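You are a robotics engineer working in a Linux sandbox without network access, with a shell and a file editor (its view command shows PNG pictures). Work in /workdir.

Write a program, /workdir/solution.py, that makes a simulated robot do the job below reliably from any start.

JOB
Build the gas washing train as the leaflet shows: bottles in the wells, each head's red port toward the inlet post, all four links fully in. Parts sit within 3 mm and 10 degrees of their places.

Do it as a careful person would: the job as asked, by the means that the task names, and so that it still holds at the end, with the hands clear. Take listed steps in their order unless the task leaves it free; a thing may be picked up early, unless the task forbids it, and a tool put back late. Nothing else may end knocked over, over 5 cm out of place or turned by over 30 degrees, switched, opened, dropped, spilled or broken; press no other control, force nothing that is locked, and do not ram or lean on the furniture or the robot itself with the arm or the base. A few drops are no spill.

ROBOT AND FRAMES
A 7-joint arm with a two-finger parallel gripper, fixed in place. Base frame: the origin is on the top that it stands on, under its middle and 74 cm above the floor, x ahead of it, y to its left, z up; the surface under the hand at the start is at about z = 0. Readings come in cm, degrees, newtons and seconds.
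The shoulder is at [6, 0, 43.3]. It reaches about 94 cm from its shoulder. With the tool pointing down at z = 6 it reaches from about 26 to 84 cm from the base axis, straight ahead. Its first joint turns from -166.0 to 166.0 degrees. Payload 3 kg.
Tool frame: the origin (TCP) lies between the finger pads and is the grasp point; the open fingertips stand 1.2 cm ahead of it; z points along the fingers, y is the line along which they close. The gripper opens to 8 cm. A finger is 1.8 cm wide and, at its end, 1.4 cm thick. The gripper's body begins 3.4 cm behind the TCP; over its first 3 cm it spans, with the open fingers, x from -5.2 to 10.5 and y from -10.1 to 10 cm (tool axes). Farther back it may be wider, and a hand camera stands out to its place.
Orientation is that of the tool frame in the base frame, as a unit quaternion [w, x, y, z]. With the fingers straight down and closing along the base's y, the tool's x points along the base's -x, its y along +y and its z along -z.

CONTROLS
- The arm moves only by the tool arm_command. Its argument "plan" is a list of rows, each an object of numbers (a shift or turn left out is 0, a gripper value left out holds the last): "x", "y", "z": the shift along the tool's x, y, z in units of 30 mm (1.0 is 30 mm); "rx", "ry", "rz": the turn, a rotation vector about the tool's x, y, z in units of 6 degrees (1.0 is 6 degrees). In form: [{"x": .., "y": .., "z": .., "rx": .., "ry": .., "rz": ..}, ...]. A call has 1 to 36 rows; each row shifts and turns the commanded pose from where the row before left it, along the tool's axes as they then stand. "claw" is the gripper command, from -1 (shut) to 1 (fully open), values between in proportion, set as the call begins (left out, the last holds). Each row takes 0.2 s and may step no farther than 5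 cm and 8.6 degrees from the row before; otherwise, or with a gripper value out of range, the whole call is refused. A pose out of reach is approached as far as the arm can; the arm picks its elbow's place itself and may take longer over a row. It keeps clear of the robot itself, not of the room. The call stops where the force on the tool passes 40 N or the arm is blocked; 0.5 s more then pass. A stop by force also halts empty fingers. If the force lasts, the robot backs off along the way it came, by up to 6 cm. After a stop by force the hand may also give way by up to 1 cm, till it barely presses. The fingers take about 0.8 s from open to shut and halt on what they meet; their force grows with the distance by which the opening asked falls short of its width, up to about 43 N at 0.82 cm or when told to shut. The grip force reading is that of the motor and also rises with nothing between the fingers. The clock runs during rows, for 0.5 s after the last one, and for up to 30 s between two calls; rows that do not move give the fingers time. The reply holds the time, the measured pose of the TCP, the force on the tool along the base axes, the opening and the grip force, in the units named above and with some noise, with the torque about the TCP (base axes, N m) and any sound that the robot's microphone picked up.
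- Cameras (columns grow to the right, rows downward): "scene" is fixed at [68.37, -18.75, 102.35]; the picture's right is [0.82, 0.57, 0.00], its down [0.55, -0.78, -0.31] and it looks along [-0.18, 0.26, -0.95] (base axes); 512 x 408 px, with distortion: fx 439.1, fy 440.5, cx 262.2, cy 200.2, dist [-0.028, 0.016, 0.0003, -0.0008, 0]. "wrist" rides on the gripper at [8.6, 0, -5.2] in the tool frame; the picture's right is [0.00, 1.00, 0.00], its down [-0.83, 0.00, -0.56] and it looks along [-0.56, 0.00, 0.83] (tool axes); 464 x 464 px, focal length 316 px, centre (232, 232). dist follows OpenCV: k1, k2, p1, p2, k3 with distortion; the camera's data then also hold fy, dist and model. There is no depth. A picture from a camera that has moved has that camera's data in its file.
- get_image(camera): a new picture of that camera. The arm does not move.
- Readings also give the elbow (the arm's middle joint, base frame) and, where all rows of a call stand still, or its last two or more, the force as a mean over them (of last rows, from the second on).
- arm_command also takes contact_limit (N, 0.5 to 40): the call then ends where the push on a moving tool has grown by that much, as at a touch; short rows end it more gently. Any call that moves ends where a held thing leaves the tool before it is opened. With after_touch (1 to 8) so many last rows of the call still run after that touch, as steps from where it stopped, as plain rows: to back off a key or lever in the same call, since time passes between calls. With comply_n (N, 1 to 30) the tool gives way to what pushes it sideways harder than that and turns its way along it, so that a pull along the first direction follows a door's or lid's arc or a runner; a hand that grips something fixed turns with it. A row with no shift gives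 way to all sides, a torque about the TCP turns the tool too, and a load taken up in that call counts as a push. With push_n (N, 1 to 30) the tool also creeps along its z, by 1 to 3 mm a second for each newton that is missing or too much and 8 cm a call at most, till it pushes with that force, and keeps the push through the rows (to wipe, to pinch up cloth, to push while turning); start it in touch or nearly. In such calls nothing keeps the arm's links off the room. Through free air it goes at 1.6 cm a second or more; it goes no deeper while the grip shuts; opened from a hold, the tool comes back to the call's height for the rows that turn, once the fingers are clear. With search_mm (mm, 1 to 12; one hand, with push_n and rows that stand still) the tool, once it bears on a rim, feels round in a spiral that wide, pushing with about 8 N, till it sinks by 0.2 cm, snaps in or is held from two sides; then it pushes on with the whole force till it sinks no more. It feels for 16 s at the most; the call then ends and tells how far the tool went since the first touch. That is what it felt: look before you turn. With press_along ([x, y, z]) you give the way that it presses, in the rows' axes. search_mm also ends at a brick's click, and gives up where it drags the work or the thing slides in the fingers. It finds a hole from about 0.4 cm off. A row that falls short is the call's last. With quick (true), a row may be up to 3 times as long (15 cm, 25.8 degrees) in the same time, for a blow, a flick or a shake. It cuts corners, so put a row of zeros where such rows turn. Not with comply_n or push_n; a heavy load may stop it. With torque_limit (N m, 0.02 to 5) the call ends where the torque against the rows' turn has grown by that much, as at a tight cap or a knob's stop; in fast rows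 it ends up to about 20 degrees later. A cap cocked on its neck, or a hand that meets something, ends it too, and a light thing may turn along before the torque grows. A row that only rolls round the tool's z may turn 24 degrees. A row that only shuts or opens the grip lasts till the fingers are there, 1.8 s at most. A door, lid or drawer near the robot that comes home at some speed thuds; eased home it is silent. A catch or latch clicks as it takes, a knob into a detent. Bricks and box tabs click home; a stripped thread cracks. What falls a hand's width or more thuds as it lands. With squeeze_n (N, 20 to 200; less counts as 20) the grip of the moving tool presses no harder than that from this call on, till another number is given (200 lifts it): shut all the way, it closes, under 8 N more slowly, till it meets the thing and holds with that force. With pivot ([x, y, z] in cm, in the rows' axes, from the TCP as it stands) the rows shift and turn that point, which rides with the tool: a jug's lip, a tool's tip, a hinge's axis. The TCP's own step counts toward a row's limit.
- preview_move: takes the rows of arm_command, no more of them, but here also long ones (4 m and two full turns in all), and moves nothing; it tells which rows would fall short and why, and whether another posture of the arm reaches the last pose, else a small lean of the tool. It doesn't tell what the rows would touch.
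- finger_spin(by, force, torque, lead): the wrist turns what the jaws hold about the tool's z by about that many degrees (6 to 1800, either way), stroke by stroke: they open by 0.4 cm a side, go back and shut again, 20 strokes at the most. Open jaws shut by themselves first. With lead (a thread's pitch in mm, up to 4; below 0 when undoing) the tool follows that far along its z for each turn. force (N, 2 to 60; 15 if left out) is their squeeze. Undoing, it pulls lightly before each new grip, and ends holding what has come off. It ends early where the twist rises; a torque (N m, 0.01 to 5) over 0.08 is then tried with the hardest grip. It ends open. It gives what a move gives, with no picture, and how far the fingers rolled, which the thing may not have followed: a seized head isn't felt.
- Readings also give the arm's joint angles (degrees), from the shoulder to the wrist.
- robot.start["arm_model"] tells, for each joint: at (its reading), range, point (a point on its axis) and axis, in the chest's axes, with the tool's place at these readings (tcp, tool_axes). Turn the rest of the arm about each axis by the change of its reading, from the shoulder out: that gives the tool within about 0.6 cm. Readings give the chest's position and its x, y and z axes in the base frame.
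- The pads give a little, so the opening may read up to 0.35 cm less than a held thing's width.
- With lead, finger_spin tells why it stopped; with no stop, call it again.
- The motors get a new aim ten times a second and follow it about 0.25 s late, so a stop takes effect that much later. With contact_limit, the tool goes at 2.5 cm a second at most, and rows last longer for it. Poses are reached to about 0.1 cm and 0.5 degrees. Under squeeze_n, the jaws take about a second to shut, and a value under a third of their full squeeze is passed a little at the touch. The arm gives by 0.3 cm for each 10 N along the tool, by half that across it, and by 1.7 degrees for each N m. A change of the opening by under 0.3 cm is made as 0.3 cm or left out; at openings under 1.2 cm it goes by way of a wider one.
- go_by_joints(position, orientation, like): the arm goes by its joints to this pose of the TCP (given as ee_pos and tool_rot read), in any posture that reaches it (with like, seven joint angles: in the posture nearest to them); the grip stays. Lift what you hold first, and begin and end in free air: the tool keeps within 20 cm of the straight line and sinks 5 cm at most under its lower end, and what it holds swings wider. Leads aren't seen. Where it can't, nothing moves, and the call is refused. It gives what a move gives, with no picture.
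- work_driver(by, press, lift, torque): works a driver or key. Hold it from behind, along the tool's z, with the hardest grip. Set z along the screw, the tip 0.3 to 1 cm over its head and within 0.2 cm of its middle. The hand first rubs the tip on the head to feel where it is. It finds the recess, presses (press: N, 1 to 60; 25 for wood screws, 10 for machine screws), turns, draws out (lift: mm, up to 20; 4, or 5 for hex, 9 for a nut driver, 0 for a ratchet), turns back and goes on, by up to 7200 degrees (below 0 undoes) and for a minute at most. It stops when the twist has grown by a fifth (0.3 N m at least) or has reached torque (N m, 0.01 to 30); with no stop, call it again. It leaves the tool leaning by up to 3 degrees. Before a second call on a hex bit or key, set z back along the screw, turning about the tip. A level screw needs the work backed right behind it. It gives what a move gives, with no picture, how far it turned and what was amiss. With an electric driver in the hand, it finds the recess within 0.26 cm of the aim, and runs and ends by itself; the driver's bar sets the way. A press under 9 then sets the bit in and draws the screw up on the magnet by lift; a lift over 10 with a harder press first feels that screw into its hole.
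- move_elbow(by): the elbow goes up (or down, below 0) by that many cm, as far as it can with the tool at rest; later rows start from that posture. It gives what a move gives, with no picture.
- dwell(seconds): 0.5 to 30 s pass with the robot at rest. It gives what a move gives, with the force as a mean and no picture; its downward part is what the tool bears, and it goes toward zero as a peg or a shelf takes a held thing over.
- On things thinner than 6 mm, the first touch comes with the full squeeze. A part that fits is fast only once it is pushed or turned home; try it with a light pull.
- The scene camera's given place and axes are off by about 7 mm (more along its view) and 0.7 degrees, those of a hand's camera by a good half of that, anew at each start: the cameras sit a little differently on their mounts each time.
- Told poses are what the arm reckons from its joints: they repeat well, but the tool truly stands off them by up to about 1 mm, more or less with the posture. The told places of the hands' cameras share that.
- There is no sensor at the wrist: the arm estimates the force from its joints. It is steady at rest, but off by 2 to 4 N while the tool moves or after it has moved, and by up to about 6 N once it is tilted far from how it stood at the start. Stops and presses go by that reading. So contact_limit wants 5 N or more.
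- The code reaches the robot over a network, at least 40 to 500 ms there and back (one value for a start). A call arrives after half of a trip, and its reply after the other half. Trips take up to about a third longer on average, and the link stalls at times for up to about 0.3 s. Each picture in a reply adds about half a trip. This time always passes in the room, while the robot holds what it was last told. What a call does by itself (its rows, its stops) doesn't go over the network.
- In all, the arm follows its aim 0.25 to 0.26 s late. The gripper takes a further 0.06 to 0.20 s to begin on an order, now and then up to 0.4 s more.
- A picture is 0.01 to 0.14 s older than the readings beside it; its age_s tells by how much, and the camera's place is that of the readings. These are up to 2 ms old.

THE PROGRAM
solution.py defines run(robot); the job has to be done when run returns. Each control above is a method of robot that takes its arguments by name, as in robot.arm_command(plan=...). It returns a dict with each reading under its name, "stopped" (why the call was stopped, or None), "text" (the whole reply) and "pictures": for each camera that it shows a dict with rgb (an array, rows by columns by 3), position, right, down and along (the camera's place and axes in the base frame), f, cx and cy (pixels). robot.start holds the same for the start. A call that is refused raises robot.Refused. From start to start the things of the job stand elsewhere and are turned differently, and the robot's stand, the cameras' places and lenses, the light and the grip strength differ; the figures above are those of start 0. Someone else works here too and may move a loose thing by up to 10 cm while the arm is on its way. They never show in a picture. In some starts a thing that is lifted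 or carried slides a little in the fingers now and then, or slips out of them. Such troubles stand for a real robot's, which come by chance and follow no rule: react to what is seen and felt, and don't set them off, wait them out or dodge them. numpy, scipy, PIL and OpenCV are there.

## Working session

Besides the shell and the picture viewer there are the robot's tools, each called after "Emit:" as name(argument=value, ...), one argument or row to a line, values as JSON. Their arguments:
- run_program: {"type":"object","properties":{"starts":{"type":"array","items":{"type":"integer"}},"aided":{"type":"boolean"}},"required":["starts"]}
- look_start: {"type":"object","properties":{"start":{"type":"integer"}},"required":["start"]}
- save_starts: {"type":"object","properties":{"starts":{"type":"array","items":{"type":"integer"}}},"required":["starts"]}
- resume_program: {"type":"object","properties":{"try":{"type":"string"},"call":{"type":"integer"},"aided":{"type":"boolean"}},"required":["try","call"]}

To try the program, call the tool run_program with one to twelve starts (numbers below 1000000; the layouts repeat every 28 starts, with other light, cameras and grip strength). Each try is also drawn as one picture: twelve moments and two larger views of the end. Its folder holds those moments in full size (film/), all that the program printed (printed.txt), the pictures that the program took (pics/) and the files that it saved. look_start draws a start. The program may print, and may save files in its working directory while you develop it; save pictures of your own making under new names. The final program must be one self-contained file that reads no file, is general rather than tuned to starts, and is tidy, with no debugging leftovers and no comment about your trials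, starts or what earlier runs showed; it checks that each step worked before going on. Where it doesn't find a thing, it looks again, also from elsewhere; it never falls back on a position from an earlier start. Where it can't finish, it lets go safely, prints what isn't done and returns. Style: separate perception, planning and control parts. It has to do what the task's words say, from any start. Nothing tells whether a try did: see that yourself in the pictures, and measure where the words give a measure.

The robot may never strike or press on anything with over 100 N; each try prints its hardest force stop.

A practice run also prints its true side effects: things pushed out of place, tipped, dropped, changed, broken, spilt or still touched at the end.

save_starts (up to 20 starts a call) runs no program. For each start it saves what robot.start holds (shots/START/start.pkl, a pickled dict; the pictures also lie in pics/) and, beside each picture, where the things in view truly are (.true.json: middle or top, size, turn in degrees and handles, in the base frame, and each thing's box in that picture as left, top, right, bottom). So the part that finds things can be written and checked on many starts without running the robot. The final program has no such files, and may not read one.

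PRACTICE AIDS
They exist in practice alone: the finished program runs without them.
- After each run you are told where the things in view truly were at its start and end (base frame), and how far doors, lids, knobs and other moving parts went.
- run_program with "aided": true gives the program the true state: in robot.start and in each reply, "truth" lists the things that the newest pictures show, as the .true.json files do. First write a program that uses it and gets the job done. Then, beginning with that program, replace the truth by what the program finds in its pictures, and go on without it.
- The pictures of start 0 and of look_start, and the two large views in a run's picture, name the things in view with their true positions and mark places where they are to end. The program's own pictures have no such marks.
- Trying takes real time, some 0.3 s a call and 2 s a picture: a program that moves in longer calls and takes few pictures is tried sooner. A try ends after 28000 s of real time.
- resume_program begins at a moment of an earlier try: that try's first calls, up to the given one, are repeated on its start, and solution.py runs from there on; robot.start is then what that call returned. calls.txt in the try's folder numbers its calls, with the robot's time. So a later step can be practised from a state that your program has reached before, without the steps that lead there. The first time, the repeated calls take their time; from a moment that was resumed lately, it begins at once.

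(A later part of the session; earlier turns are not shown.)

```bash
cd /workdir && cat src/b3_parts.py
```

```text
# How far a fit lets a part be off: along three axes in cm, and about them in degrees.
FREE, LEVEL, SLIDING = (1, 1, 1, 20, 20, 20), (1, 1, 0, 0, 0, 20), (1, 1, 0, 0, 0, 0)
SNUG, HELD, SLIPPED = (0.3, 0.3, 0.3, 2, 2, 5), (0.02, 0.02, 0.1, 0, 0, 0), (0.05, 0.02, 0.3, 0, 5, 0)


def grip_outline(view, frame):
    """The edges of a link's blue grip that form its outline in a view."""
    eye, core = carry(inverse(frame), view.eye) - GRIP_Z * UP, GRIP_HALF - GRIP_ROUNDING
    curves = []
    for along, (a, b) in enumerate(((1, 2), (2, 0), (0, 1))):
        for side_a, side_b in itertools.product((-1, 1), repeat=2):
            if (side_a * eye[a] > core[a]) != (side_b * eye[b] > core[b]):
                points, tangents = np.zeros((5, 3)), np.tile(np.eye(3)[along], (5, 1))
                points[:, along] = np.linspace(-0.95, 0.95, 5) * core[along]
                points[:, a], points[:, b] = side_a * core[a], side_b * core[b]
                out = unit(np.cross(tangents, eye - points))
                out *= np.sign((out * points).sum(1, keepdims=True))
                curves.append((points + GRIP_ROUNDING * out + GRIP_Z * UP, tangents, out))
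    return joined(curves)


def tube_root(view, frame):
    """Where the tube enters the end of a link's grip that faces the camera."""
    end = np.sign(carry(inverse(frame), view.eye)[0]) * GRIP_HALF[0]
    spokes = circle(1.0, 24)[:, ::-1]
    points = spokes * LEG_RADIUS + (end, 0, GRIP_Z)
    sight = unit(carry(inverse(frame), view.eye) - points)
    plain = ((sight * spokes).sum(1) > 0.25) & (np.abs(sight[:, 0]) > 0.4)
    return points[plain], np.cross([1, 0, 0], spokes)[plain], spokes[plain]


def leg_lines(view, frame):
    """The middle lines of a link's legs."""
    points = np.array([(x, 0, z) for x in (-LEG_X, LEG_X) for z in np.linspace(0.4, LEG_LENGTH - 0.3, 4)])
    return points, np.tile(UP, (len(points), 1)), unit(np.cross(UP, carry(inverse(frame), view.eye) - points))


def band_line(view, frame, edge=0):
    """The middle line of a bottle's blue band, or its lower (-1) or upper (1) edge.

    These are its near side, and its far side as seen through the mouth.
    """
    points, tangents, spokes = ring(BAND_RADIUS, (0, 0, BAND_Z + edge * BAND_WIDTH / 2), 36)
    sight = unit(carry(inverse(frame), view.eye) - points)
    facing = (sight * spokes).sum(1)
    plain = (facing > 0.22) | ((facing < -0.3) & (sight[:, 2] > 0.4))
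    return points[plain], tangents[plain], np.tile(UP * (edge or 1), (plain.sum(), 1))


def end_edge(view, frame, radius, z, end, x=0.0):
    """The stretch of a cylinder's lower (end = -1) or upper (1) edge that belongs to its outline."""
    points, tangents, spokes = ring(radius, (x, 0, z), 20)
    sight = unit(carry(inverse(frame), view.eye) - points)
    outer = (sight * spokes).sum(1) * np.sign(sight[:, 2] * end) < -0.4
    return points[outer], tangents[outer], spokes[outer]


def side_outline(kind, view, frame):
    """The outline of a part's round pieces, as seen from the side."""
    if kind == "bottle":
        return joined([flanks(view, frame, BOTTLE_RADIUS, np.linspace(0.6, BAND_Z - 1.2, 7)),
                       end_edge(view, frame, BOTTLE_RADIUS, 0, -1), end_edge(view, frame, BOTTLE_RADIUS, BOTTLE_HEIGHT, 1)])
    if kind == "link":
        return joined([end_edge(view, frame, LEG_RADIUS - 0.04, 0, -1, x) for x in (-LEG_X, LEG_X)])
    return joined([flanks(view, frame, HEAD_RADIUS, np.linspace(-1.7, -0.3, 4)),
                   end_edge(view, frame, PLUG_RADIUS - 0.05, -PLUG_END, -1),
                   flanks(view, frame, TUBE_RADIUS, np.linspace(0.4 - HEAD_LENGTH, -5, 6), -PORT_OFFSET),
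                   end_edge(view, frame, TUBE_RADIUS, -HEAD_LENGTH, -1, -PORT_OFFSET)])


def port_outline(view, frame, x, red, reach, solids):
    """The red ring round a port, or the edge of a plain port."""
    if red:
        return trace_outline(view, view.red_edge, frame, ring(RED_RADIUS, (x, 0, 0), 20), reach, "fall", 0.03, solids)
    return trace_outline(view, view.light, frame, ring(PORT_RADIUS, (x, 0, 0), 14), reach, "rise", 0.04, solids)


def side_on(view, frame, least):
    """Whether a view looks across the frame's z axis, by at least that angle."""
    return least < angle_between(view.eye - frame[:3, 3], frame[:3, 2]) < 180 - least


def part_outlines(kind, view, frame, reach, solids):
    """What a view shows of a part: the outline of its coloured mark first, then its other lines."""
    scale = view.scale(Part(kind, frame).mark)
    reach, close = max(2.0, reach * scale), scale > 24

    def trace(image, curve, pattern, least, hiding=()):
        return trace_outline(view, image, frame, curve, reach, pattern, least, [*solids, *hiding])

    if kind == "link":
        grip = part_solids(kind, frame)[-1:]
        outlines = [trace(view.blue_edge, grip_outline(view, frame), "fall", 0.025)]
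        if close:
            outlines += [trace(view.blue_edge, tube_root(view, frame), "rise", 0.025),
                         trace(view.light, side_outline(kind, view, frame), "step", 0.012, part_solids(kind, frame))]
        elif side_on(view, frame, 25):
            outlines.append(trace(view.busy, leg_lines(view, frame), 2 * LEG_RADIUS * scale + 1, 0.12, grip))
    elif kind == "bottle":
        lean = np.sin(np.radians(angle_between(view.eye - carry(frame, BAND_Z * UP), frame[:3, 2])))
        if BAND_WIDTH * scale * lean > 7:
            outlines = [trace(view.blue_edge, joined([band_line(view, frame, edge) for edge in (-1, 1)]), "fall", 0.01)]
        else:
            outlines = [trace(view.blue_edge, band_line(view, frame), 0.8 * BAND_WIDTH * scale * lean, 0.012)]
        if side_on(view, frame, 15 if close else 30):
            outlines.append(trace(view.light, side_outline(kind, view, frame), "step", 0.012))
    else:
        outlines = [trace_outline(view, view.light, frame, top_rim(view, frame, (0, 0, 0)), reach, "fall", 0.04, solids)]
        if angle_between(view.eye - frame[:3, 3], frame[:3, 2]) < 78:
            outlines = [port_outline(view, frame, x, x < 0, reach, solids) for x in (-PORT_OFFSET, PORT_OFFSET)] + outlines
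        if close:
            outlines.append(trace(view.light, side_outline(kind, view, frame), "step", 0.012, part_solids(kind, frame)[:1]))
    return outlines


def fit_part(kind, views, frame, solids, freedom=FREE, reaches=(0.5, 0.25, 0.12), pivot=None):
    """Fits a part's pose to the views. Returns it with its agreement."""
    mark = Part(kind, frame).mark
    views = [v for v in views if v.covers(v.project(mark))]

    def tracer(guess, reach):
        return [o for view in views for o in part_outlines(kind, view, guess, reach, solids)]

    frame = fit_pose(frame, tracer, reaches, freedom, pose(mark) if pivot is None else pivot)
    return frame, agreement(kind, views, frame, solids)


def agreement(kind, views, frame, solids):
    """The shares of a part's mark and of its other lines that the views show where they belong."""
    close, sought = np.zeros(2), np.zeros(2)
    for view in views:
        allowed = 0.7 + 0.04 * view.scale(Part(kind, frame).mark)
        for index, outline in enumerate(part_outlines(kind, view, frame, 0.25, solids)):
            close[min(index, 1)] += (np.abs(outline.misfit(frame)) < allowed).sum()
            sought[min(index, 1)] += outline.sought
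    return close / (sought + 4)


def directions(count):
    """Unit vectors spread evenly over the sphere."""
    z = np.linspace(1, -1, count)
    around = np.arange(count) * np.pi * (3 - np.sqrt(5))
    return np.c_[np.sqrt(1 - z * z) * np.cos(around), np.sqrt(1 - z * z) * np.sin(around), z]


def unrest(kind, frames, solids):
    """How far a part would stick in the solids or float above them, for each frame."""
    points = np.concatenate([s.surface(2.2) for s in part_solids(kind, np.eye(4))])
    placed = points @ frames[:, :3, :3].transpose(0, 2, 1) + frames[:, None, :3, 3]
    upright = frames[:, 2, 2] > 0.95
    gaps = [s.distance(placed).min(1) for s in solids]
    return np.abs(np.min([np.where(upright & s.holed, np.maximum(g, 0), g) for s, g in zip(solids, gaps)], axis=0))


def leaders(frames, scores, count, apart):
    """The best frames whose z axes are that many degrees apart."""
    kept = []
    for frame in frames[np.argsort(-scores)[:200]]:
        if len(kept) < count and all(angle_between(frame[:3, 2], other[:3, 2]) > apart for other in kept):
            kept.append(frame)
    return kept


def guess_link(views, spot, solids):
    """Likely poses of a link whose grip shows as the spot."""
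    point = locate_grip(views, spot, solids) if spot.thickness > 0.28 * spot.length else None
    if point is None:
        return []
    views = [v for v in views if v.sees(point, solids)]
    spins = np.array([turn("z", yaw) @ shift(z=-GRIP_Z) for yaw in range(0, 180, 15)])
    frames = (np.array([frame_along(point, z) for z in directions(260)])[:, None] @ spins).reshape(-1, 4, 4)
    frames = frames[unrest("link", frames, [s for s in solids if s.distance(point) < 6]) < 0.7]
    if not len(frames):
        return []
    corners = np.array(list(itertools.product((-0.9, 0.9), repeat=3))) * GRIP_HALF + GRIP_Z * UP
    tube = [(x, 0, z) for x in (-LEG_X, LEG_X) for z in (0.3, 1.1, 1.9, 2.7, 3.3)]
    blue = [v.blue_mask for v in views]
    metal = [cv2.GaussianBlur(v.busy * (1 - spread(b, 1.0)), (0, 0), 0.2 * v.scale(point)) for v, b in zip(views, blue)]
    return leaders(frames, evidence(views, blue, frames, corners) + evidence(views, metal, frames, tube), 4, 35)


def guess_bottle(views, spot, solids):
    """Likely poses of a bottle, standing or lying, whose band shows as the spot."""
    guesses = []
    for level in (BOARD_TOP + BAND_Z, BOARD_TOP + BOTTLE_RADIUS + 0.8):
        point = spot.at_height(level)
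        near = [v for v in views if v.sees(point, solids)]
        if not near or not 1.2 < spot.length * np.linalg.norm(point - spot.view.eye) < 5.5:
            continue
        if level > BAND_Z:
            centres = [spot.at_height(floor + BAND_Z) for floor in (0, BOARD_TOP, WELL_FLOOR)]
            steps, axes = np.arange(-1.8, 1.81, 0.2), [np.eye(4)]
        else:
            centres = [spot.at_height(z + 0.8) - 0.8 * UP for z in BOTTLE_RADIUS + np.arange(0, 2.6, 0.5)]
            steps = np.arange(-1.2, 1.21, 0.3)
            axes = [turn("z", yaw) @ turn("y", lean) for yaw in range(0, 180, 15) for lean in (72, 90, 108)]
        places = np.array([pose(centre + (x, y, 0)) for centre in centres for x in steps for y in steps])
        frames = (places[:, None] @ np.array(axes)).reshape(-1, 4, 4)
        bands = [spread(v.blue_mask - cv2.morphologyEx(v.blue_mask, cv2.MORPH_OPEN, disc(0.45 * v.scale(point))), 1.0)
                 for v in near]
        best = frames[evidence(near, bands, frames, circle(BOTTLE_RADIUS, 14)).argmax()]
        if level > BAND_Z:
            guesses.append(best @ shift(z=-BAND_Z))
            continue
        for flip, lean in itertools.product((0, 180), (72, 90)):
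            guess = pose(best[:3, 3]) @ turn("z", heading(best[:3, 2]) + flip) @ turn("y", lean) @ shift(z=-BAND_Z)
            guesses += [guess] if guess[2, 3] > 0.3 else []
    return guesses


def disc(radius):
    return cv2.getStructuringElement(cv2.MORPH_ELLIPSE, (2 * int(np.ceil(radius)) + 1,) * 2)


@dataclass
class Spot:
    """A blue patch in a view; its length and thickness are angles in radians."""
    view: View
    ray: np.ndarray
    length: float
    thickness: float

    def at_height(self, z):
        return self.view.eye + np.multiply.outer((z - self.view.eye[2]) / min(self.ray[2], -0.05), self.ray)

    def belongs_to(self, part):
        miss = np.linalg.norm(np.cross(part.mark - self.view.eye, self.ray))
        return miss < {"link": 1.6, "bottle": 2.0, "head": 0.0}[part.kind]

    def is_print(self, leaflet):
        sheet = inverse(leaflet @ turn("x", LEAFLET_SLOPE))
        eye, ray = carry(sheet, self.view.eye), sheet[:3, :3] @ self.ray
        depth = -eye[2] / min(ray[2], -0.01)
        x, y, _ = eye + depth * ray
        known = np.linalg.norm(np.subtract(LEAFLET_PRINTS, (x, y)), axis=1).min() < 1.3
        return abs(x) < LEAFLET_WIDTH / 2 and 0 < y < LEAFLET_LENGTH and (known or self.length * depth < 2.1)


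def blue_spots(view):
    """The blue patches in a view."""
    mask = ((view.blue_mask > 0.25) & (view.hidden == 0)).astype(np.uint8)
    inside, spots = cv2.distanceTransform(mask, cv2.DIST_L2, 3), []
    count, labels, boxes, _ = cv2.connectedComponentsWithStats(mask)
    for label in range(1, count):
        if boxes[label, cv2.CC_STAT_AREA] >= 14:
            pixels = np.argwhere(labels == label)[:, ::-1]
            middle, sides, _ = cv2.minAreaRect(pixels.astype(np.float32))
            sizes = np.array([max(sides), 2 * inside[pixels[:, 1], pixels[:, 0]].max() - 1]) / view.focal[0]
            spots.append(Spot(view, view.ray(middle), *sizes))
    return spots


def locate_grip(views, spot, solids):
    """Where along a spot's ray the other views show a link's grip as well, or None."""
    points = spot.at_height(np.arange(0.5, TRAIN_TOP + 5, 0.15))
    ranges = np.linalg.norm(points - spot.view.eye, axis=1)
    fitting = (np.abs(spot.thickness * ranges - 1.6) < 0.9) & (np.min([s.distance(points) for s in solids], 0) > 0.35)
    fitting &= np.min([s.distance(points) for s in solids], 0) < 5
    points, score = points[fitting], np.zeros(fitting.sum())
    for view in views if len(points) else ():
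        if angle_between(view.eye - points[0], -spot.ray) > 7:
            blue = cv2.GaussianBlur(view.blue_mask, (0, 0), 0.45 * view.scale(points[0]))
            score += (sample(blue, view.project(points)) - 0.3) * view.sees(points, solids)
    return points[score.argmax()] if len(points) and score.max() > 0.2 else None


def best_fit(kind, views, guesses, solids):
    """The part that the views bear out best, starting from each guess, or None."""
    best, best_score = None, 0.75
    for guess in guesses:
        frame, (mark, lines) = fit_part(kind, views, guess, solids)
        score = mark + 0.5 * lines - 0.5 * max(0, unrest(kind, frame[None], solids)[0] - 0.3)
        if score > best_score:
            best, best_score = Part(kind, frame), score
    return best


def strange_spots(view, scene):
    """The blue patches in a view that neither the known parts nor the leaflet account for."""
    spots = [spot for spot in blue_spots(view) if not any(spot.belongs_to(part) for part in scene.parts)]
    return [spot for spot in spots if scene.leaflet is None or not spot.is_print(scene.leaflet)]


def find_blue_parts(views, scene):
    """The links and bottles that the views show besides the scene's parts, and the spots left unexplained."""
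    spots = sorted((s for v in views for s in strange_spots(v, scene)), key=lambda s: -s.length * s.thickness)
    solids, known = scene.screens(), list(scene.parts)
    for kind, guess in (("link", guess_link), ("bottle", guess_bottle)):
        for spot in spots:
            if not any(spot.belongs_to(part) for part in known):
                part = best_fit(kind, views, guess(views, spot, solids), solids)
                if part and all(np.linalg.norm(part.mark - other.mark) > 1.2 for other in known):
                    known.append(part)
    return known[len(scene.parts):], [s for s in spots if not any(s.belongs_to(part) for part in known)]


def find_head(views, site, solids):
    """The pose of a head that stands upright at about the site, or None."""
    views = [v for v in views if v.sees(site[:3, 3], solids)]
    if not views:
        return None
    steps = np.arange(-1.3, 1.31, 0.1)
    frames = frames_around(pose(site[:3, 3]), steps, steps, [0])
    red = frames[evidence(views, [v.red_mask for v in views], frames, circle(RED_RADIUS - 0.12, 10)).argmax()]
    yaw = heading(site[:3, 3] - red[:3, 3])
    fits = [fit_part("head", views, red @ turn("z", yaw + aside) @ shift(x=PORT_OFFSET), solids, LEVEL, (0.25, 0.12))
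            for aside in (0, -18, 18)]
    frame, (mark, lines) = max(fits, key=lambda fit: fit[1].sum())
    return frame if mark > 0.4 and lines > 0.15 else None


def find_again(part, view, solids):
    """The pose of a part that a view shows at about its known place, or None."""
    if part.kind == "head" and part.upright:
        return find_head([view], part.pose, solids)
    frame, (mark, _) = fit_part(part.kind, [view], part.pose, solids, LEVEL)
    return frame if mark > 0.3 else None


def resting_poses(part, level):
    """The part's pose made exact for each way it can rest on something level; level is the table's height."""
    frame, poses = part.pose, []
    if part.tilt < 14:
        floors = {"bottle": (0, BOARD_TOP, WELL_FLOOR), "link": (0, BOARD_TOP, TRAIN_TOP - PORT_DEPTH),
                  "head": (RACK_TOP + HEAD_HEIGHT, TRAIN_TOP)}[part.kind]
        poses = [shift(*part.mark[:2], level + z) @ turn("z", heading(frame[:3, 0])) for z in floors]
    elif abs(part.tilt - 90) < 14 and (part.kind == "bottle" or part.kind == "link" and abs(frame[2, 1]) > 0.99):
        height, back = (BOTTLE_RADIUS, BAND_Z) if part.kind == "bottle" else (GRIP_HALF[1], GRIP_Z)
        flat = turn("z", heading(frame[:3, 2])) @ turn("y", 90) @ turn("z", -90 * np.sign(frame[2, 1] or 1))
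        poses = [shift(*part.mark[:2], level + z + height) @ flat @ shift(z=-back) for z in (0, BOARD_TOP)]
    return [p for p in poses if abs(Part(part.kind, p).mark[2] - part.mark[2]) < 0.3]


def settle(part, views, scene):
    """Refits a part, knowing that it rests on something level, if the views allow for that."""
    solids = scene.screens(without=[part])
    free = agreement(part.kind, views, part.pose, solids)
    part.level = False
    for guess in resting_poses(part, scene.kit[2, 3]):
        frame, shares = fit_part(part.kind, views, guess, solids, LEVEL, (0.2, 0.12))
        if part.upright or (shares.sum() > free.sum() - 0.15 and unrest(part.kind, frame[None], solids)[0] < 0.15):
            part.pose, part.level = frame, True
    if part.kind == "bottle" and not part.upright:
        part.pose = frame_along(part.pose[:3, 3], part.pose[:3, 2])


def fit_held(kind, view, frame):
    """The pose of a part that the fingers took at the frame, or None. It may have slid or swung between the pads."""
    view = view.without_fingers()
    across = view.tool[:3, 1]
    level = unit(np.cross(across, UP))
    pivot = pose(view.tool[:3, 3], np.c_[level, across, np.cross(level, across)])
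    best, shares = fit_part(kind, [view], frame, [], HELD, pivot=pivot)
    if shares[0] > 0.66:
        return best
    best_score = shares.sum() + 0.12
    for slide, lean in itertools.product((0, 0.4, 0.8, 1.2), (0, -7, 7, -15, 15, -25, 25)):
        guess = pivot @ shift(z=-slide) @ turn("y", lean) @ inverse(pivot) @ frame
        other, agreed = fit_part(kind, [view], guess, [], SLIPPED, pivot=pivot)
        if agreed.sum() > best_score and agreed[0] > shares[0]:
            best, best_score = other, agreed.sum()
    return best if agreement(kind, [view], best, [])[0] > 0.4 else None


def locate_ring(views, point, trace):
    """Where a ring near the point really is, or None. trace(view, frame, reach) finds its outline."""
    def tracer(frame, reach):
        return [trace(view, frame, max(2.0, reach * view.scale(point))) for view in views]

    frame = fit_pose(pose(point), tracer, (0.3, 0.2, 0.1), SLIDING, pose(point))
    close = sum((np.abs(o.misfit(frame)) < 1.2).sum() for o in tracer(frame, 0.15))
    return frame[:3, 3] if close >= 8 * len(views) else None


def locate_port(views, point, red, solids):
    return locate_ring(views, point, lambda view, frame, reach: port_outline(view, frame, 0, red, reach, solids))


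def locate_well(views, point, solids):
    return locate_ring(views, point, lambda view, frame, reach: trace_outline(
        view, view.light, frame, ring(WELL_RADIUS, count=32), reach, "step", 0.025, solids))


def is_gone(part, view, solids):
    """Whether a view looks right at the place of a link's grip or a bottle's band and shows no blue."""
    if part.kind == "link":
        points = part.mark + circle(0.3, 6)
    elif part.kind == "bottle" and side_on(view, part.pose @ shift(z=BAND_Z), 22):
        points = carry(part.pose, band_line(view, part.pose)[0])
    else:
        return False
    if len(points) < 6 or not view.sees(points, solids).all():
        return False
    return sample(spread(view.blue_mask, 1.0), view.project(points)).mean() < 0.08
```

```bash
cd /workdir && cat src/b1_view.py src/b2_fit.py
```

```text
# ======================================================================================
# Perception
# ======================================================================================


def camera_pose(picture):
    axes = Rotation.from_matrix(np.c_[picture["right"], picture["down"], picture["along"]])
    return pose(picture["position"], axes.as_matrix())


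class View:
    """A picture, its camera, and the colour channels that the searches use."""

    def __init__(self, picture, told=None):
        self.told = camera_pose(picture) if told is None else told
        self.correct(np.zeros(6))
        self.focal = np.array([picture["f"], picture.get("fy", picture["f"])])
        self.centre = np.array([picture["cx"], picture["cy"]])
        self.distortion = picture.get("dist")
        rgb = cv2.GaussianBlur(np.asarray(picture["rgb"], np.float32), (0, 0), 0.6)
        self.size = np.array(rgb.shape[1::-1])
        bright = rgb[rgb.mean(2) > np.percentile(rgb.mean(2), 70)]
        tint = np.median(bright / bright.mean(1, keepdims=True), axis=0)
        red, green, blue = cv2.split(rgb / tint.astype(np.float32))
        self.grey = np.log((red + green + blue) / 3 + 12)
        self.light = (red + green + blue) / 3 / np.median(bright)
        self.blue_mask = np.clip(6 * (blue - np.maximum(red, green)) / (blue + 25) - 0.4, 0, 1)
        self.red_mask = np.clip(6 * (red - np.maximum(green, blue)) / (red + 25) - 0.5, 0, 1)
        self.blue_edge = (blue - (red + green) / 2) / np.median(bright)
        self.red_edge = (red - (green + blue) / 2) / np.median(bright)
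        self.busy = np.clip(np.hypot(*np.gradient(self.grey)), 0, 0.08) / 0.08
        self.hidden = np.zeros(self.grey.shape, np.uint8)

    def correct(self, error):
        """Applies the camera's error on its mount: a shift and a turn in its own axes."""
        self.pose = self.told @ nudge(error)
        self.eye = self.pose[:3, 3]

    def project(self, points, camera=None):
        camera = self.pose if camera is None else camera
        local = (np.asarray(points, float) - camera[:3, 3]) @ camera[:3, :3]
        flat = local[..., :2] / np.maximum(local[..., 2:], 0.5)
        if self.distortion is not None:
            k1, k2, p1, p2, k3 = self.distortion
            x, y = np.clip(flat[..., 0], -1.2, 1.2), np.clip(flat[..., 1], -1.2, 1.2)
            r = x * x + y * y
            gain = 1 + r * (k1 + r * (k2 + r * k3))
            flat = np.stack([x * gain + 2 * p1 * x * y + p2 * (r + 2 * x * x),
                             y * gain + p1 * (r + 2 * y * y) + 2 * p2 * x * y], -1)
        return np.where(local[..., 2:] > 0.5, flat * self.focal + self.centre, -1000.0)

    def ray(self, pixels):
        flat = (np.asarray(pixels, float) - self.centre) / self.focal
        return unit(np.concatenate([flat, np.ones(flat.shape[:-1] + (1,))], -1) @ self.pose[:3, :3].T)

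    def scale(self, point):
        """Pixels per cm at a point."""
        return self.focal[0] / max((point - self.eye) @ self.pose[:3, 2], 1.0)

    def covers(self, pixels):
        return ((pixels > 2) & (pixels < self.size - 3)).all(-1)

    def shows(self, pixels):
        inside = self.covers(pixels)
        index = np.where(inside[..., None], np.rint(pixels), 0).astype(int)
        return inside & (self.hidden[index[..., 1], index[..., 0]] == 0)

    def sees(self, points, solids):
        """Which points are in the picture with nothing in front of them."""
        result = self.shows(self.project(points))
        for solid in solids:
            result &= ~solid.hides(self.eye, points)
        return result

    def without_fingers(self):
        """The view for what lies between the fingers, which they can't hide."""
        view = copy.copy(self)
        view.hidden = np.zeros_like(self.hidden)
        return view

    def hide(self, points):
        """Marks the convex outline of the points as hidden."""
        cv2.fillConvexPoly(self.hidden, cv2.convexHull(np.rint(self.project(points)).astype(np.int32)), 1)


class HandCamera:
    """Turns pictures from the hand's camera into views that agree with the arm's readings."""

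    def __init__(self, picture, tool):
        self.mount = inverse(tool) @ camera_pose(picture)
        self.error = None

    def view(self, picture, position, opening):
        tool = pose(position, camera_pose(picture)[:3, :3] @ self.mount[:3, :3].T)
        view = View(picture, tool @ self.mount)
        view.tool, slack = tool, 0.5
        if self.error is not None:
            view.correct(self.error)
            slack = 0.1
        for side, (near, far) in itertools.product((-1, 1), ((0, 4), (4, 8))):
            profile = ((-slack, 1.2), (1.4 + slack, 1.2), (-slack, -0.7), (1.5 + slack, -0.7),
                       (0.5 - slack, -0.6), (2.0 + slack, -0.6), (0.8 - slack, -3.4), (2.8 + slack, -2.3))[near:far]
            view.hide(carry(tool, [(x, side * (opening / 2 + y), z + slack)
                                   for x in (-0.95 - slack, 0.95 + slack) for y, z in profile]))
        return view


def sample(image, pixels):
    return map_coordinates(image, [pixels[..., 1], pixels[..., 0]], order=1, mode="nearest")


def evidence(views, images, frames, points):
    """For each frame, the mean of the images at its points, summed over the views."""
    placed = np.asarray(points, float) @ frames[:, :3, :3].transpose(0, 2, 1) + frames[:, None, :3, 3]
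    total = np.zeros(len(frames))
    for view, image in zip(views, images):
        pixels = view.project(placed)
        total += (sample(image, pixels) * view.shows(pixels)).mean(1)
    return total


def frames_around(frame, xs, ys, yaws):
    shifts = np.array([shift(x, y) for x in xs for y in ys])
    return (frame @ shifts[:, None] @ np.array([turn("z", yaw) for yaw in yaws])).reshape(-1, 4, 4)


def spread(image, pixels):
    """The image's bright spots, widened for a coarse search."""
    return cv2.GaussianBlur(cv2.dilate(image, np.ones((3, 3))), (0, 0), pixels)


def find_leaflet(views, kit):
    """The leaflet's frame from the blue links printed on it, or None."""
    prints = carry(turn("x", LEAFLET_SLOPE), np.c_[LEAFLET_PRINTS, np.zeros(len(LEAFLET_PRINTS))])
    frame = kit @ shift(3, 20)
    views = [v for v in views if v.shows(v.project(carry(frame, prints))).any()]
    for extent, step, blur in (((20, 12, 30), (0.7, 0.6, 2.5), 3.0), ((1.2, 1, 4), (0.15, 0.1, 0.5), 1.5)):
        frames = frames_around(frame, *(np.arange(-e, e + 0.01, s) for e, s in zip(extent, step)))
        score = evidence(views, [spread(v.blue_mask, blur) for v in views], frames, prints)
        frame = frames[score.argmax()]
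    return frame if score.max() > 0.8 else None


def map_from_above(view, image, xs, ys, z):
    """The image as it would look on the level plane at height z, and where that is in view."""
    grid = np.stack(np.broadcast_arrays(xs[None, :], ys[:, None], z), -1)
    pixels = view.project(grid)
    return sample(image, pixels).astype(np.float32), view.shows(pixels)


def find_kit(views):
    """The kit's frame to a cm or two: a dark board with a light strip and a row of red ports."""
    cell = 0.5
    xs, ys = np.arange(-30, 125, cell), np.arange(-110, 110, cell)
    contrast, ports, seen = (np.zeros((len(ys), len(xs)), np.float32) for _ in range(3))
    for view in views:
        grey, visible = map_from_above(view, view.grey, xs, ys, 1.5)
        red, red_visible = map_from_above(view, 0.15 * view.red_mask, xs, ys, RACK_TOP + HEAD_HEIGHT)
        contrast += np.clip(grey - cv2.GaussianBlur(grey, (0, 0), 3 / cell), -0.15, 0.15) * visible
        ports += cv2.GaussianBlur(cv2.dilate(red * red_visible, np.ones((3, 3))), (0, 0), 0.6 / cell)
        seen += visible
    contrast, ports = contrast / np.maximum(seen, 1), ports / np.maximum(seen, 1)
    v, u = np.mgrid[-80:81, -80:81] * cell
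    best = (-np.inf, None)
    for yaw in range(0, 360, 2):
        x, y = (np.stack([u, v], -1) @ turn("z", yaw)[:2, :2]).transpose(2, 0, 1)
        outside = np.maximum(np.abs(x - BOARD_MIDDLE[0]) - BOARD_HALF[0], np.abs(y - BOARD_MIDDLE[1]) - BOARD_HALF[1])
        off_strip = np.maximum(np.abs(x) - STRIP_HALF[0], np.abs(y - STRIP_Y) - STRIP_HALF[1])
        dots = sum(np.hypot(x - RACK_X + 0.8, y - rack_y) < 0.6 for rack_y in RACK_Y) * 1.0
        shape = sum(sign * zone / zone.sum() for sign, zone in (
            (1, np.abs(outside - 1) < 0.8), (-1, np.abs(outside + 1) < 0.8),
            (1, off_strip < 0), (-1, np.abs(off_strip - 1.2) < 0.8)))
        score = (cv2.filter2D(contrast, -1, shape.astype(np.float32), borderType=cv2.BORDER_CONSTANT)
                 + cv2.filter2D(ports, -1, (dots / dots.sum()).astype(np.float32), borderType=cv2.BORDER_CONSTANT))
        _, value, _, (column, row) = cv2.minMaxLoc(score)
        if value > best[0]:
            best = (value, shift(xs[column], ys[row]) @ turn("z", yaw))
    return best


@dataclass
class Outline:
    """Points of a model's outline, and where a picture shows that outline."""
    view: View
    points: np.ndarray
    normals: np.ndarray
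    pixels: np.ndarray
    sought: int

    def misfit(self, frame, camera=None):
        return ((self.view.project(carry(frame, self.points), camera) - self.pixels) * self.normals).sum(1)


def outline_normals(view, frame, points, tangents, outward):
    """The pixels of model points, and the outline's outward normals in the picture."""
    pixels = view.project(carry(frame, points))
    along = unit(view.project(carry(frame, points + 0.01 * tangents)) - pixels)
    normals = np.c_[along[:, 1], -along[:, 0]]
    side = ((view.project(carry(frame, points + 0.01 * outward)) - pixels) * normals).sum(1)
    return pixels, normals * np.where(side < 0, -1, 1)[:, None]


def trace_outline(view, image, frame, curve, reach, pattern, least, solids=()):
    """Searches across a curve (points, tangents, outward) for a pattern in the image.

    The pattern is "rise" or "fall" (going outward), "step" (either), or a stripe's width in pixels.
    """
    shown = view.sees(carry(frame, curve[0]), solids)
    points = curve[0][shown]
    pixels, normals = outline_normals(view, frame, *(column[shown] for column in curve))
    if isinstance(pattern, str):
        kernel = np.array([-0.5, -0.5, 0, 0.5, 0.5]) * (-1 if pattern == "fall" else 1)
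    else:
        inner, outer = 2 * int(max(pattern, 2)) + 1, 4 + int(pattern / 3)
        kernel = np.r_[np.full(outer, -0.5 / outer), np.full(inner, 1 / inner), np.full(outer, -0.5 / outer)]
    steps, rim = int(2 * reach), len(kernel) // 2
    offsets = np.arange(-steps - rim, steps + rim + 1) / 2
    profile = sample(image, pixels[:, None] + normals[:, None] * offsets[None, :, None])
    response, offsets = correlate1d(profile, kernel, axis=1)[:, rim:-rim], offsets[rim:-rim]
    if pattern == "step":
        response = np.abs(response)
    best = (response * (1 - 0.4 * (offsets / reach) ** 2)).argmax(1).clip(1, len(offsets) - 2)
    before, peak, after = (response[np.arange(len(best)), best + i] for i in (-1, 0, 1))
    fine = offsets[best] + 0.5 * np.clip((after - before) / np.maximum(4 * peak - 2 * (before + after), 1e-6), -1, 1)
    found = peak > least
    return Outline(view, points[found], normals[found], (pixels + normals * fine[:, None])[found], len(points))


def ring(radius, centre=(0, 0, 0), count=24):
    spokes = circle(1.0, count)
    return spokes * radius + centre, np.cross(UP, spokes), spokes


def joined(curves):
    return tuple(np.concatenate(column) for column in zip(*curves))


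def flanks(view, frame, radius, heights, x=0.0):
    """The two straight sides of the outline of a cylinder along the frame's z."""
    eye = (carry(inverse(frame), view.eye) - [x, 0, 0]) * [1, 1, 0]
    cosine = min(radius / max(np.linalg.norm(eye), 1e-6), 1.0)
    curves = []
    for side in (-1, 1):
        out = unit(eye) * cosine + side * np.cross(UP, unit(eye)) * np.sqrt(1 - cosine ** 2)
        points = np.outer(heights, UP) + out * radius + [x, 0, 0]
        curves.append((points, np.tile(UP, (len(points), 1)), np.tile(out, (len(points), 1))))
    return joined(curves)


def fit_pose(frame, tracer, reaches, freedom, pivot):
    """Fits a frame to the outlines that tracer(frame, reach) finds, for each reach in turn.

    freedom: how far the frame is expected to be off along and about the axes of the frame `pivot`.
    """
    back, freedom = inverse(pivot) @ frame, np.asarray(freedom, float)
    free, values = np.flatnonzero(freedom), np.zeros(6)

    def placed(x):
        values[free] = x
        return pivot @ nudge(values) @ back

    def misfit(x):
        candidate = placed(x)
        return np.concatenate([o.misfit(candidate) for o in outlines] + [x / freedom[free]])

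    x, outlines = np.zeros(len(free)), []
    for reach in reaches:
        outlines = tracer(frame, reach)
        if sum(len(o.points) for o in outlines) < 8:
            break
        for _ in range(3):
            errors = misfit(x)
            slopes = np.array([(misfit(x + step) - errors) / step.sum() for step in np.diag(freedom[free] * 1e-3)]).T
            weights = 1 / np.sqrt(1 + (errors / max(0.7, reach / 3)) ** 2)
            weights[-len(free):] = 1
            x = x - np.linalg.lstsq(slopes * weights[:, None], errors * weights, rcond=None)[0]
        frame = placed(x)
    return frame


def kit_outlines(view, kit, reach):
    """The strip's holes, the wells and the inlet post's top in a picture."""
    holes = joined([ring(STRIP_HOLE_RADIUS, (x, STRIP_Y, STRIP_TOP), 12) for x in STRIP_HOLES])
    wells = joined([ring(WELL_RADIUS, (x, 0, BLOCK_TOP), 16) for x in WELL_X])
    return [trace_outline(view, view.light, kit, holes, reach, "rise", 0.08),
            trace_outline(view, view.light, kit, wells, reach, "step", 0.025),
            trace_outline(view, view.light, kit, top_rim(view, kit, (POST_X, 0, TRAIN_TOP)), reach, "fall", 0.08)]


def top_rim(view, frame, centre):
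    """The far half of a head's top edge, which stands out against what lies behind it."""
    points, tangents, spokes = ring(HEAD_RADIUS - 0.02, centre - 0.04 * UP, 36)
    far = (unit(carry(inverse(frame), view.eye) - points) * spokes).sum(1) < 0
    return points[far], tangents[far], spokes[far]


def match_strip(view, kit):
    """The kit's frame as this picture alone puts the strip's holes, or None if it shows too few."""
    holes = np.array([(x, STRIP_Y, STRIP_TOP) for x in STRIP_HOLES])
    holes = holes[view.shows(view.project(carry(kit, holes)))]
    if len(holes) < 4:
        return None
    steps = np.arange(-1.4, 1.41, 0.1)
    frames = [kit @ shift(x, y + STRIP_Y) @ turn("z", yaw) @ shift(y=-STRIP_Y)
              for x in steps for y in steps for yaw in np.arange(-2, 2.1, 0.5)]
    probe = holes[:, None] + np.r_[[[0, 0, 0]], circle(0.65, 6)]
    grey = sample(view.grey, view.project(np.array([carry(frame, probe) for frame in frames])))
    depth = np.clip(grey[..., 1:].min(-1) - grey[..., 0], 0, 1.2).sum(1)
    return frames[depth.argmax()] if depth.max() > 1.5 else None


def calibrate(views, kit):
    """Fits the kit's frame and the error of the hand camera's mount together, to pictures from many sides."""
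    holes = np.array([(x, STRIP_Y, STRIP_TOP) for x in STRIP_HOLES])
    outlines = []
    for view in views:
        matched = match_strip(view, kit)
        if matched is not None:
            pixels = view.project(carry(matched, holes))
            shown = view.shows(pixels)
            outlines += [Outline(view, holes[shown], np.tile(n, (shown.sum(), 1)), pixels[shown], 0) for n in np.eye(2)]
    if len(outlines) < 6:
        return None, None

    def misfit(x):
        frame, mount = kit @ nudge(x[6:]), nudge(x[:6])
        expected = x / [0.5, 0.5, 0.5, 0.5, 0.5, 0.5, 2, 2, 0.03, 0.01, 0.01, 2]
        return np.concatenate([o.misfit(frame, o.view.told @ mount) for o in outlines] + [expected])

    x = np.zeros(12)
    for reach in (0, 4, 2.5, 2):
        if reach:
            outlines = [o for view in views for o in kit_outlines(view, kit @ nudge(x[6:]), reach)]
        x = least_squares(misfit, x, loss="cauchy", f_scale=0.6 if reach else 3.0).x
        for view in views:
            view.correct(x[:6])
    return kit @ nudge(x[6:] * [1, 1, 1, 0, 0, 1]), x[:6]
```

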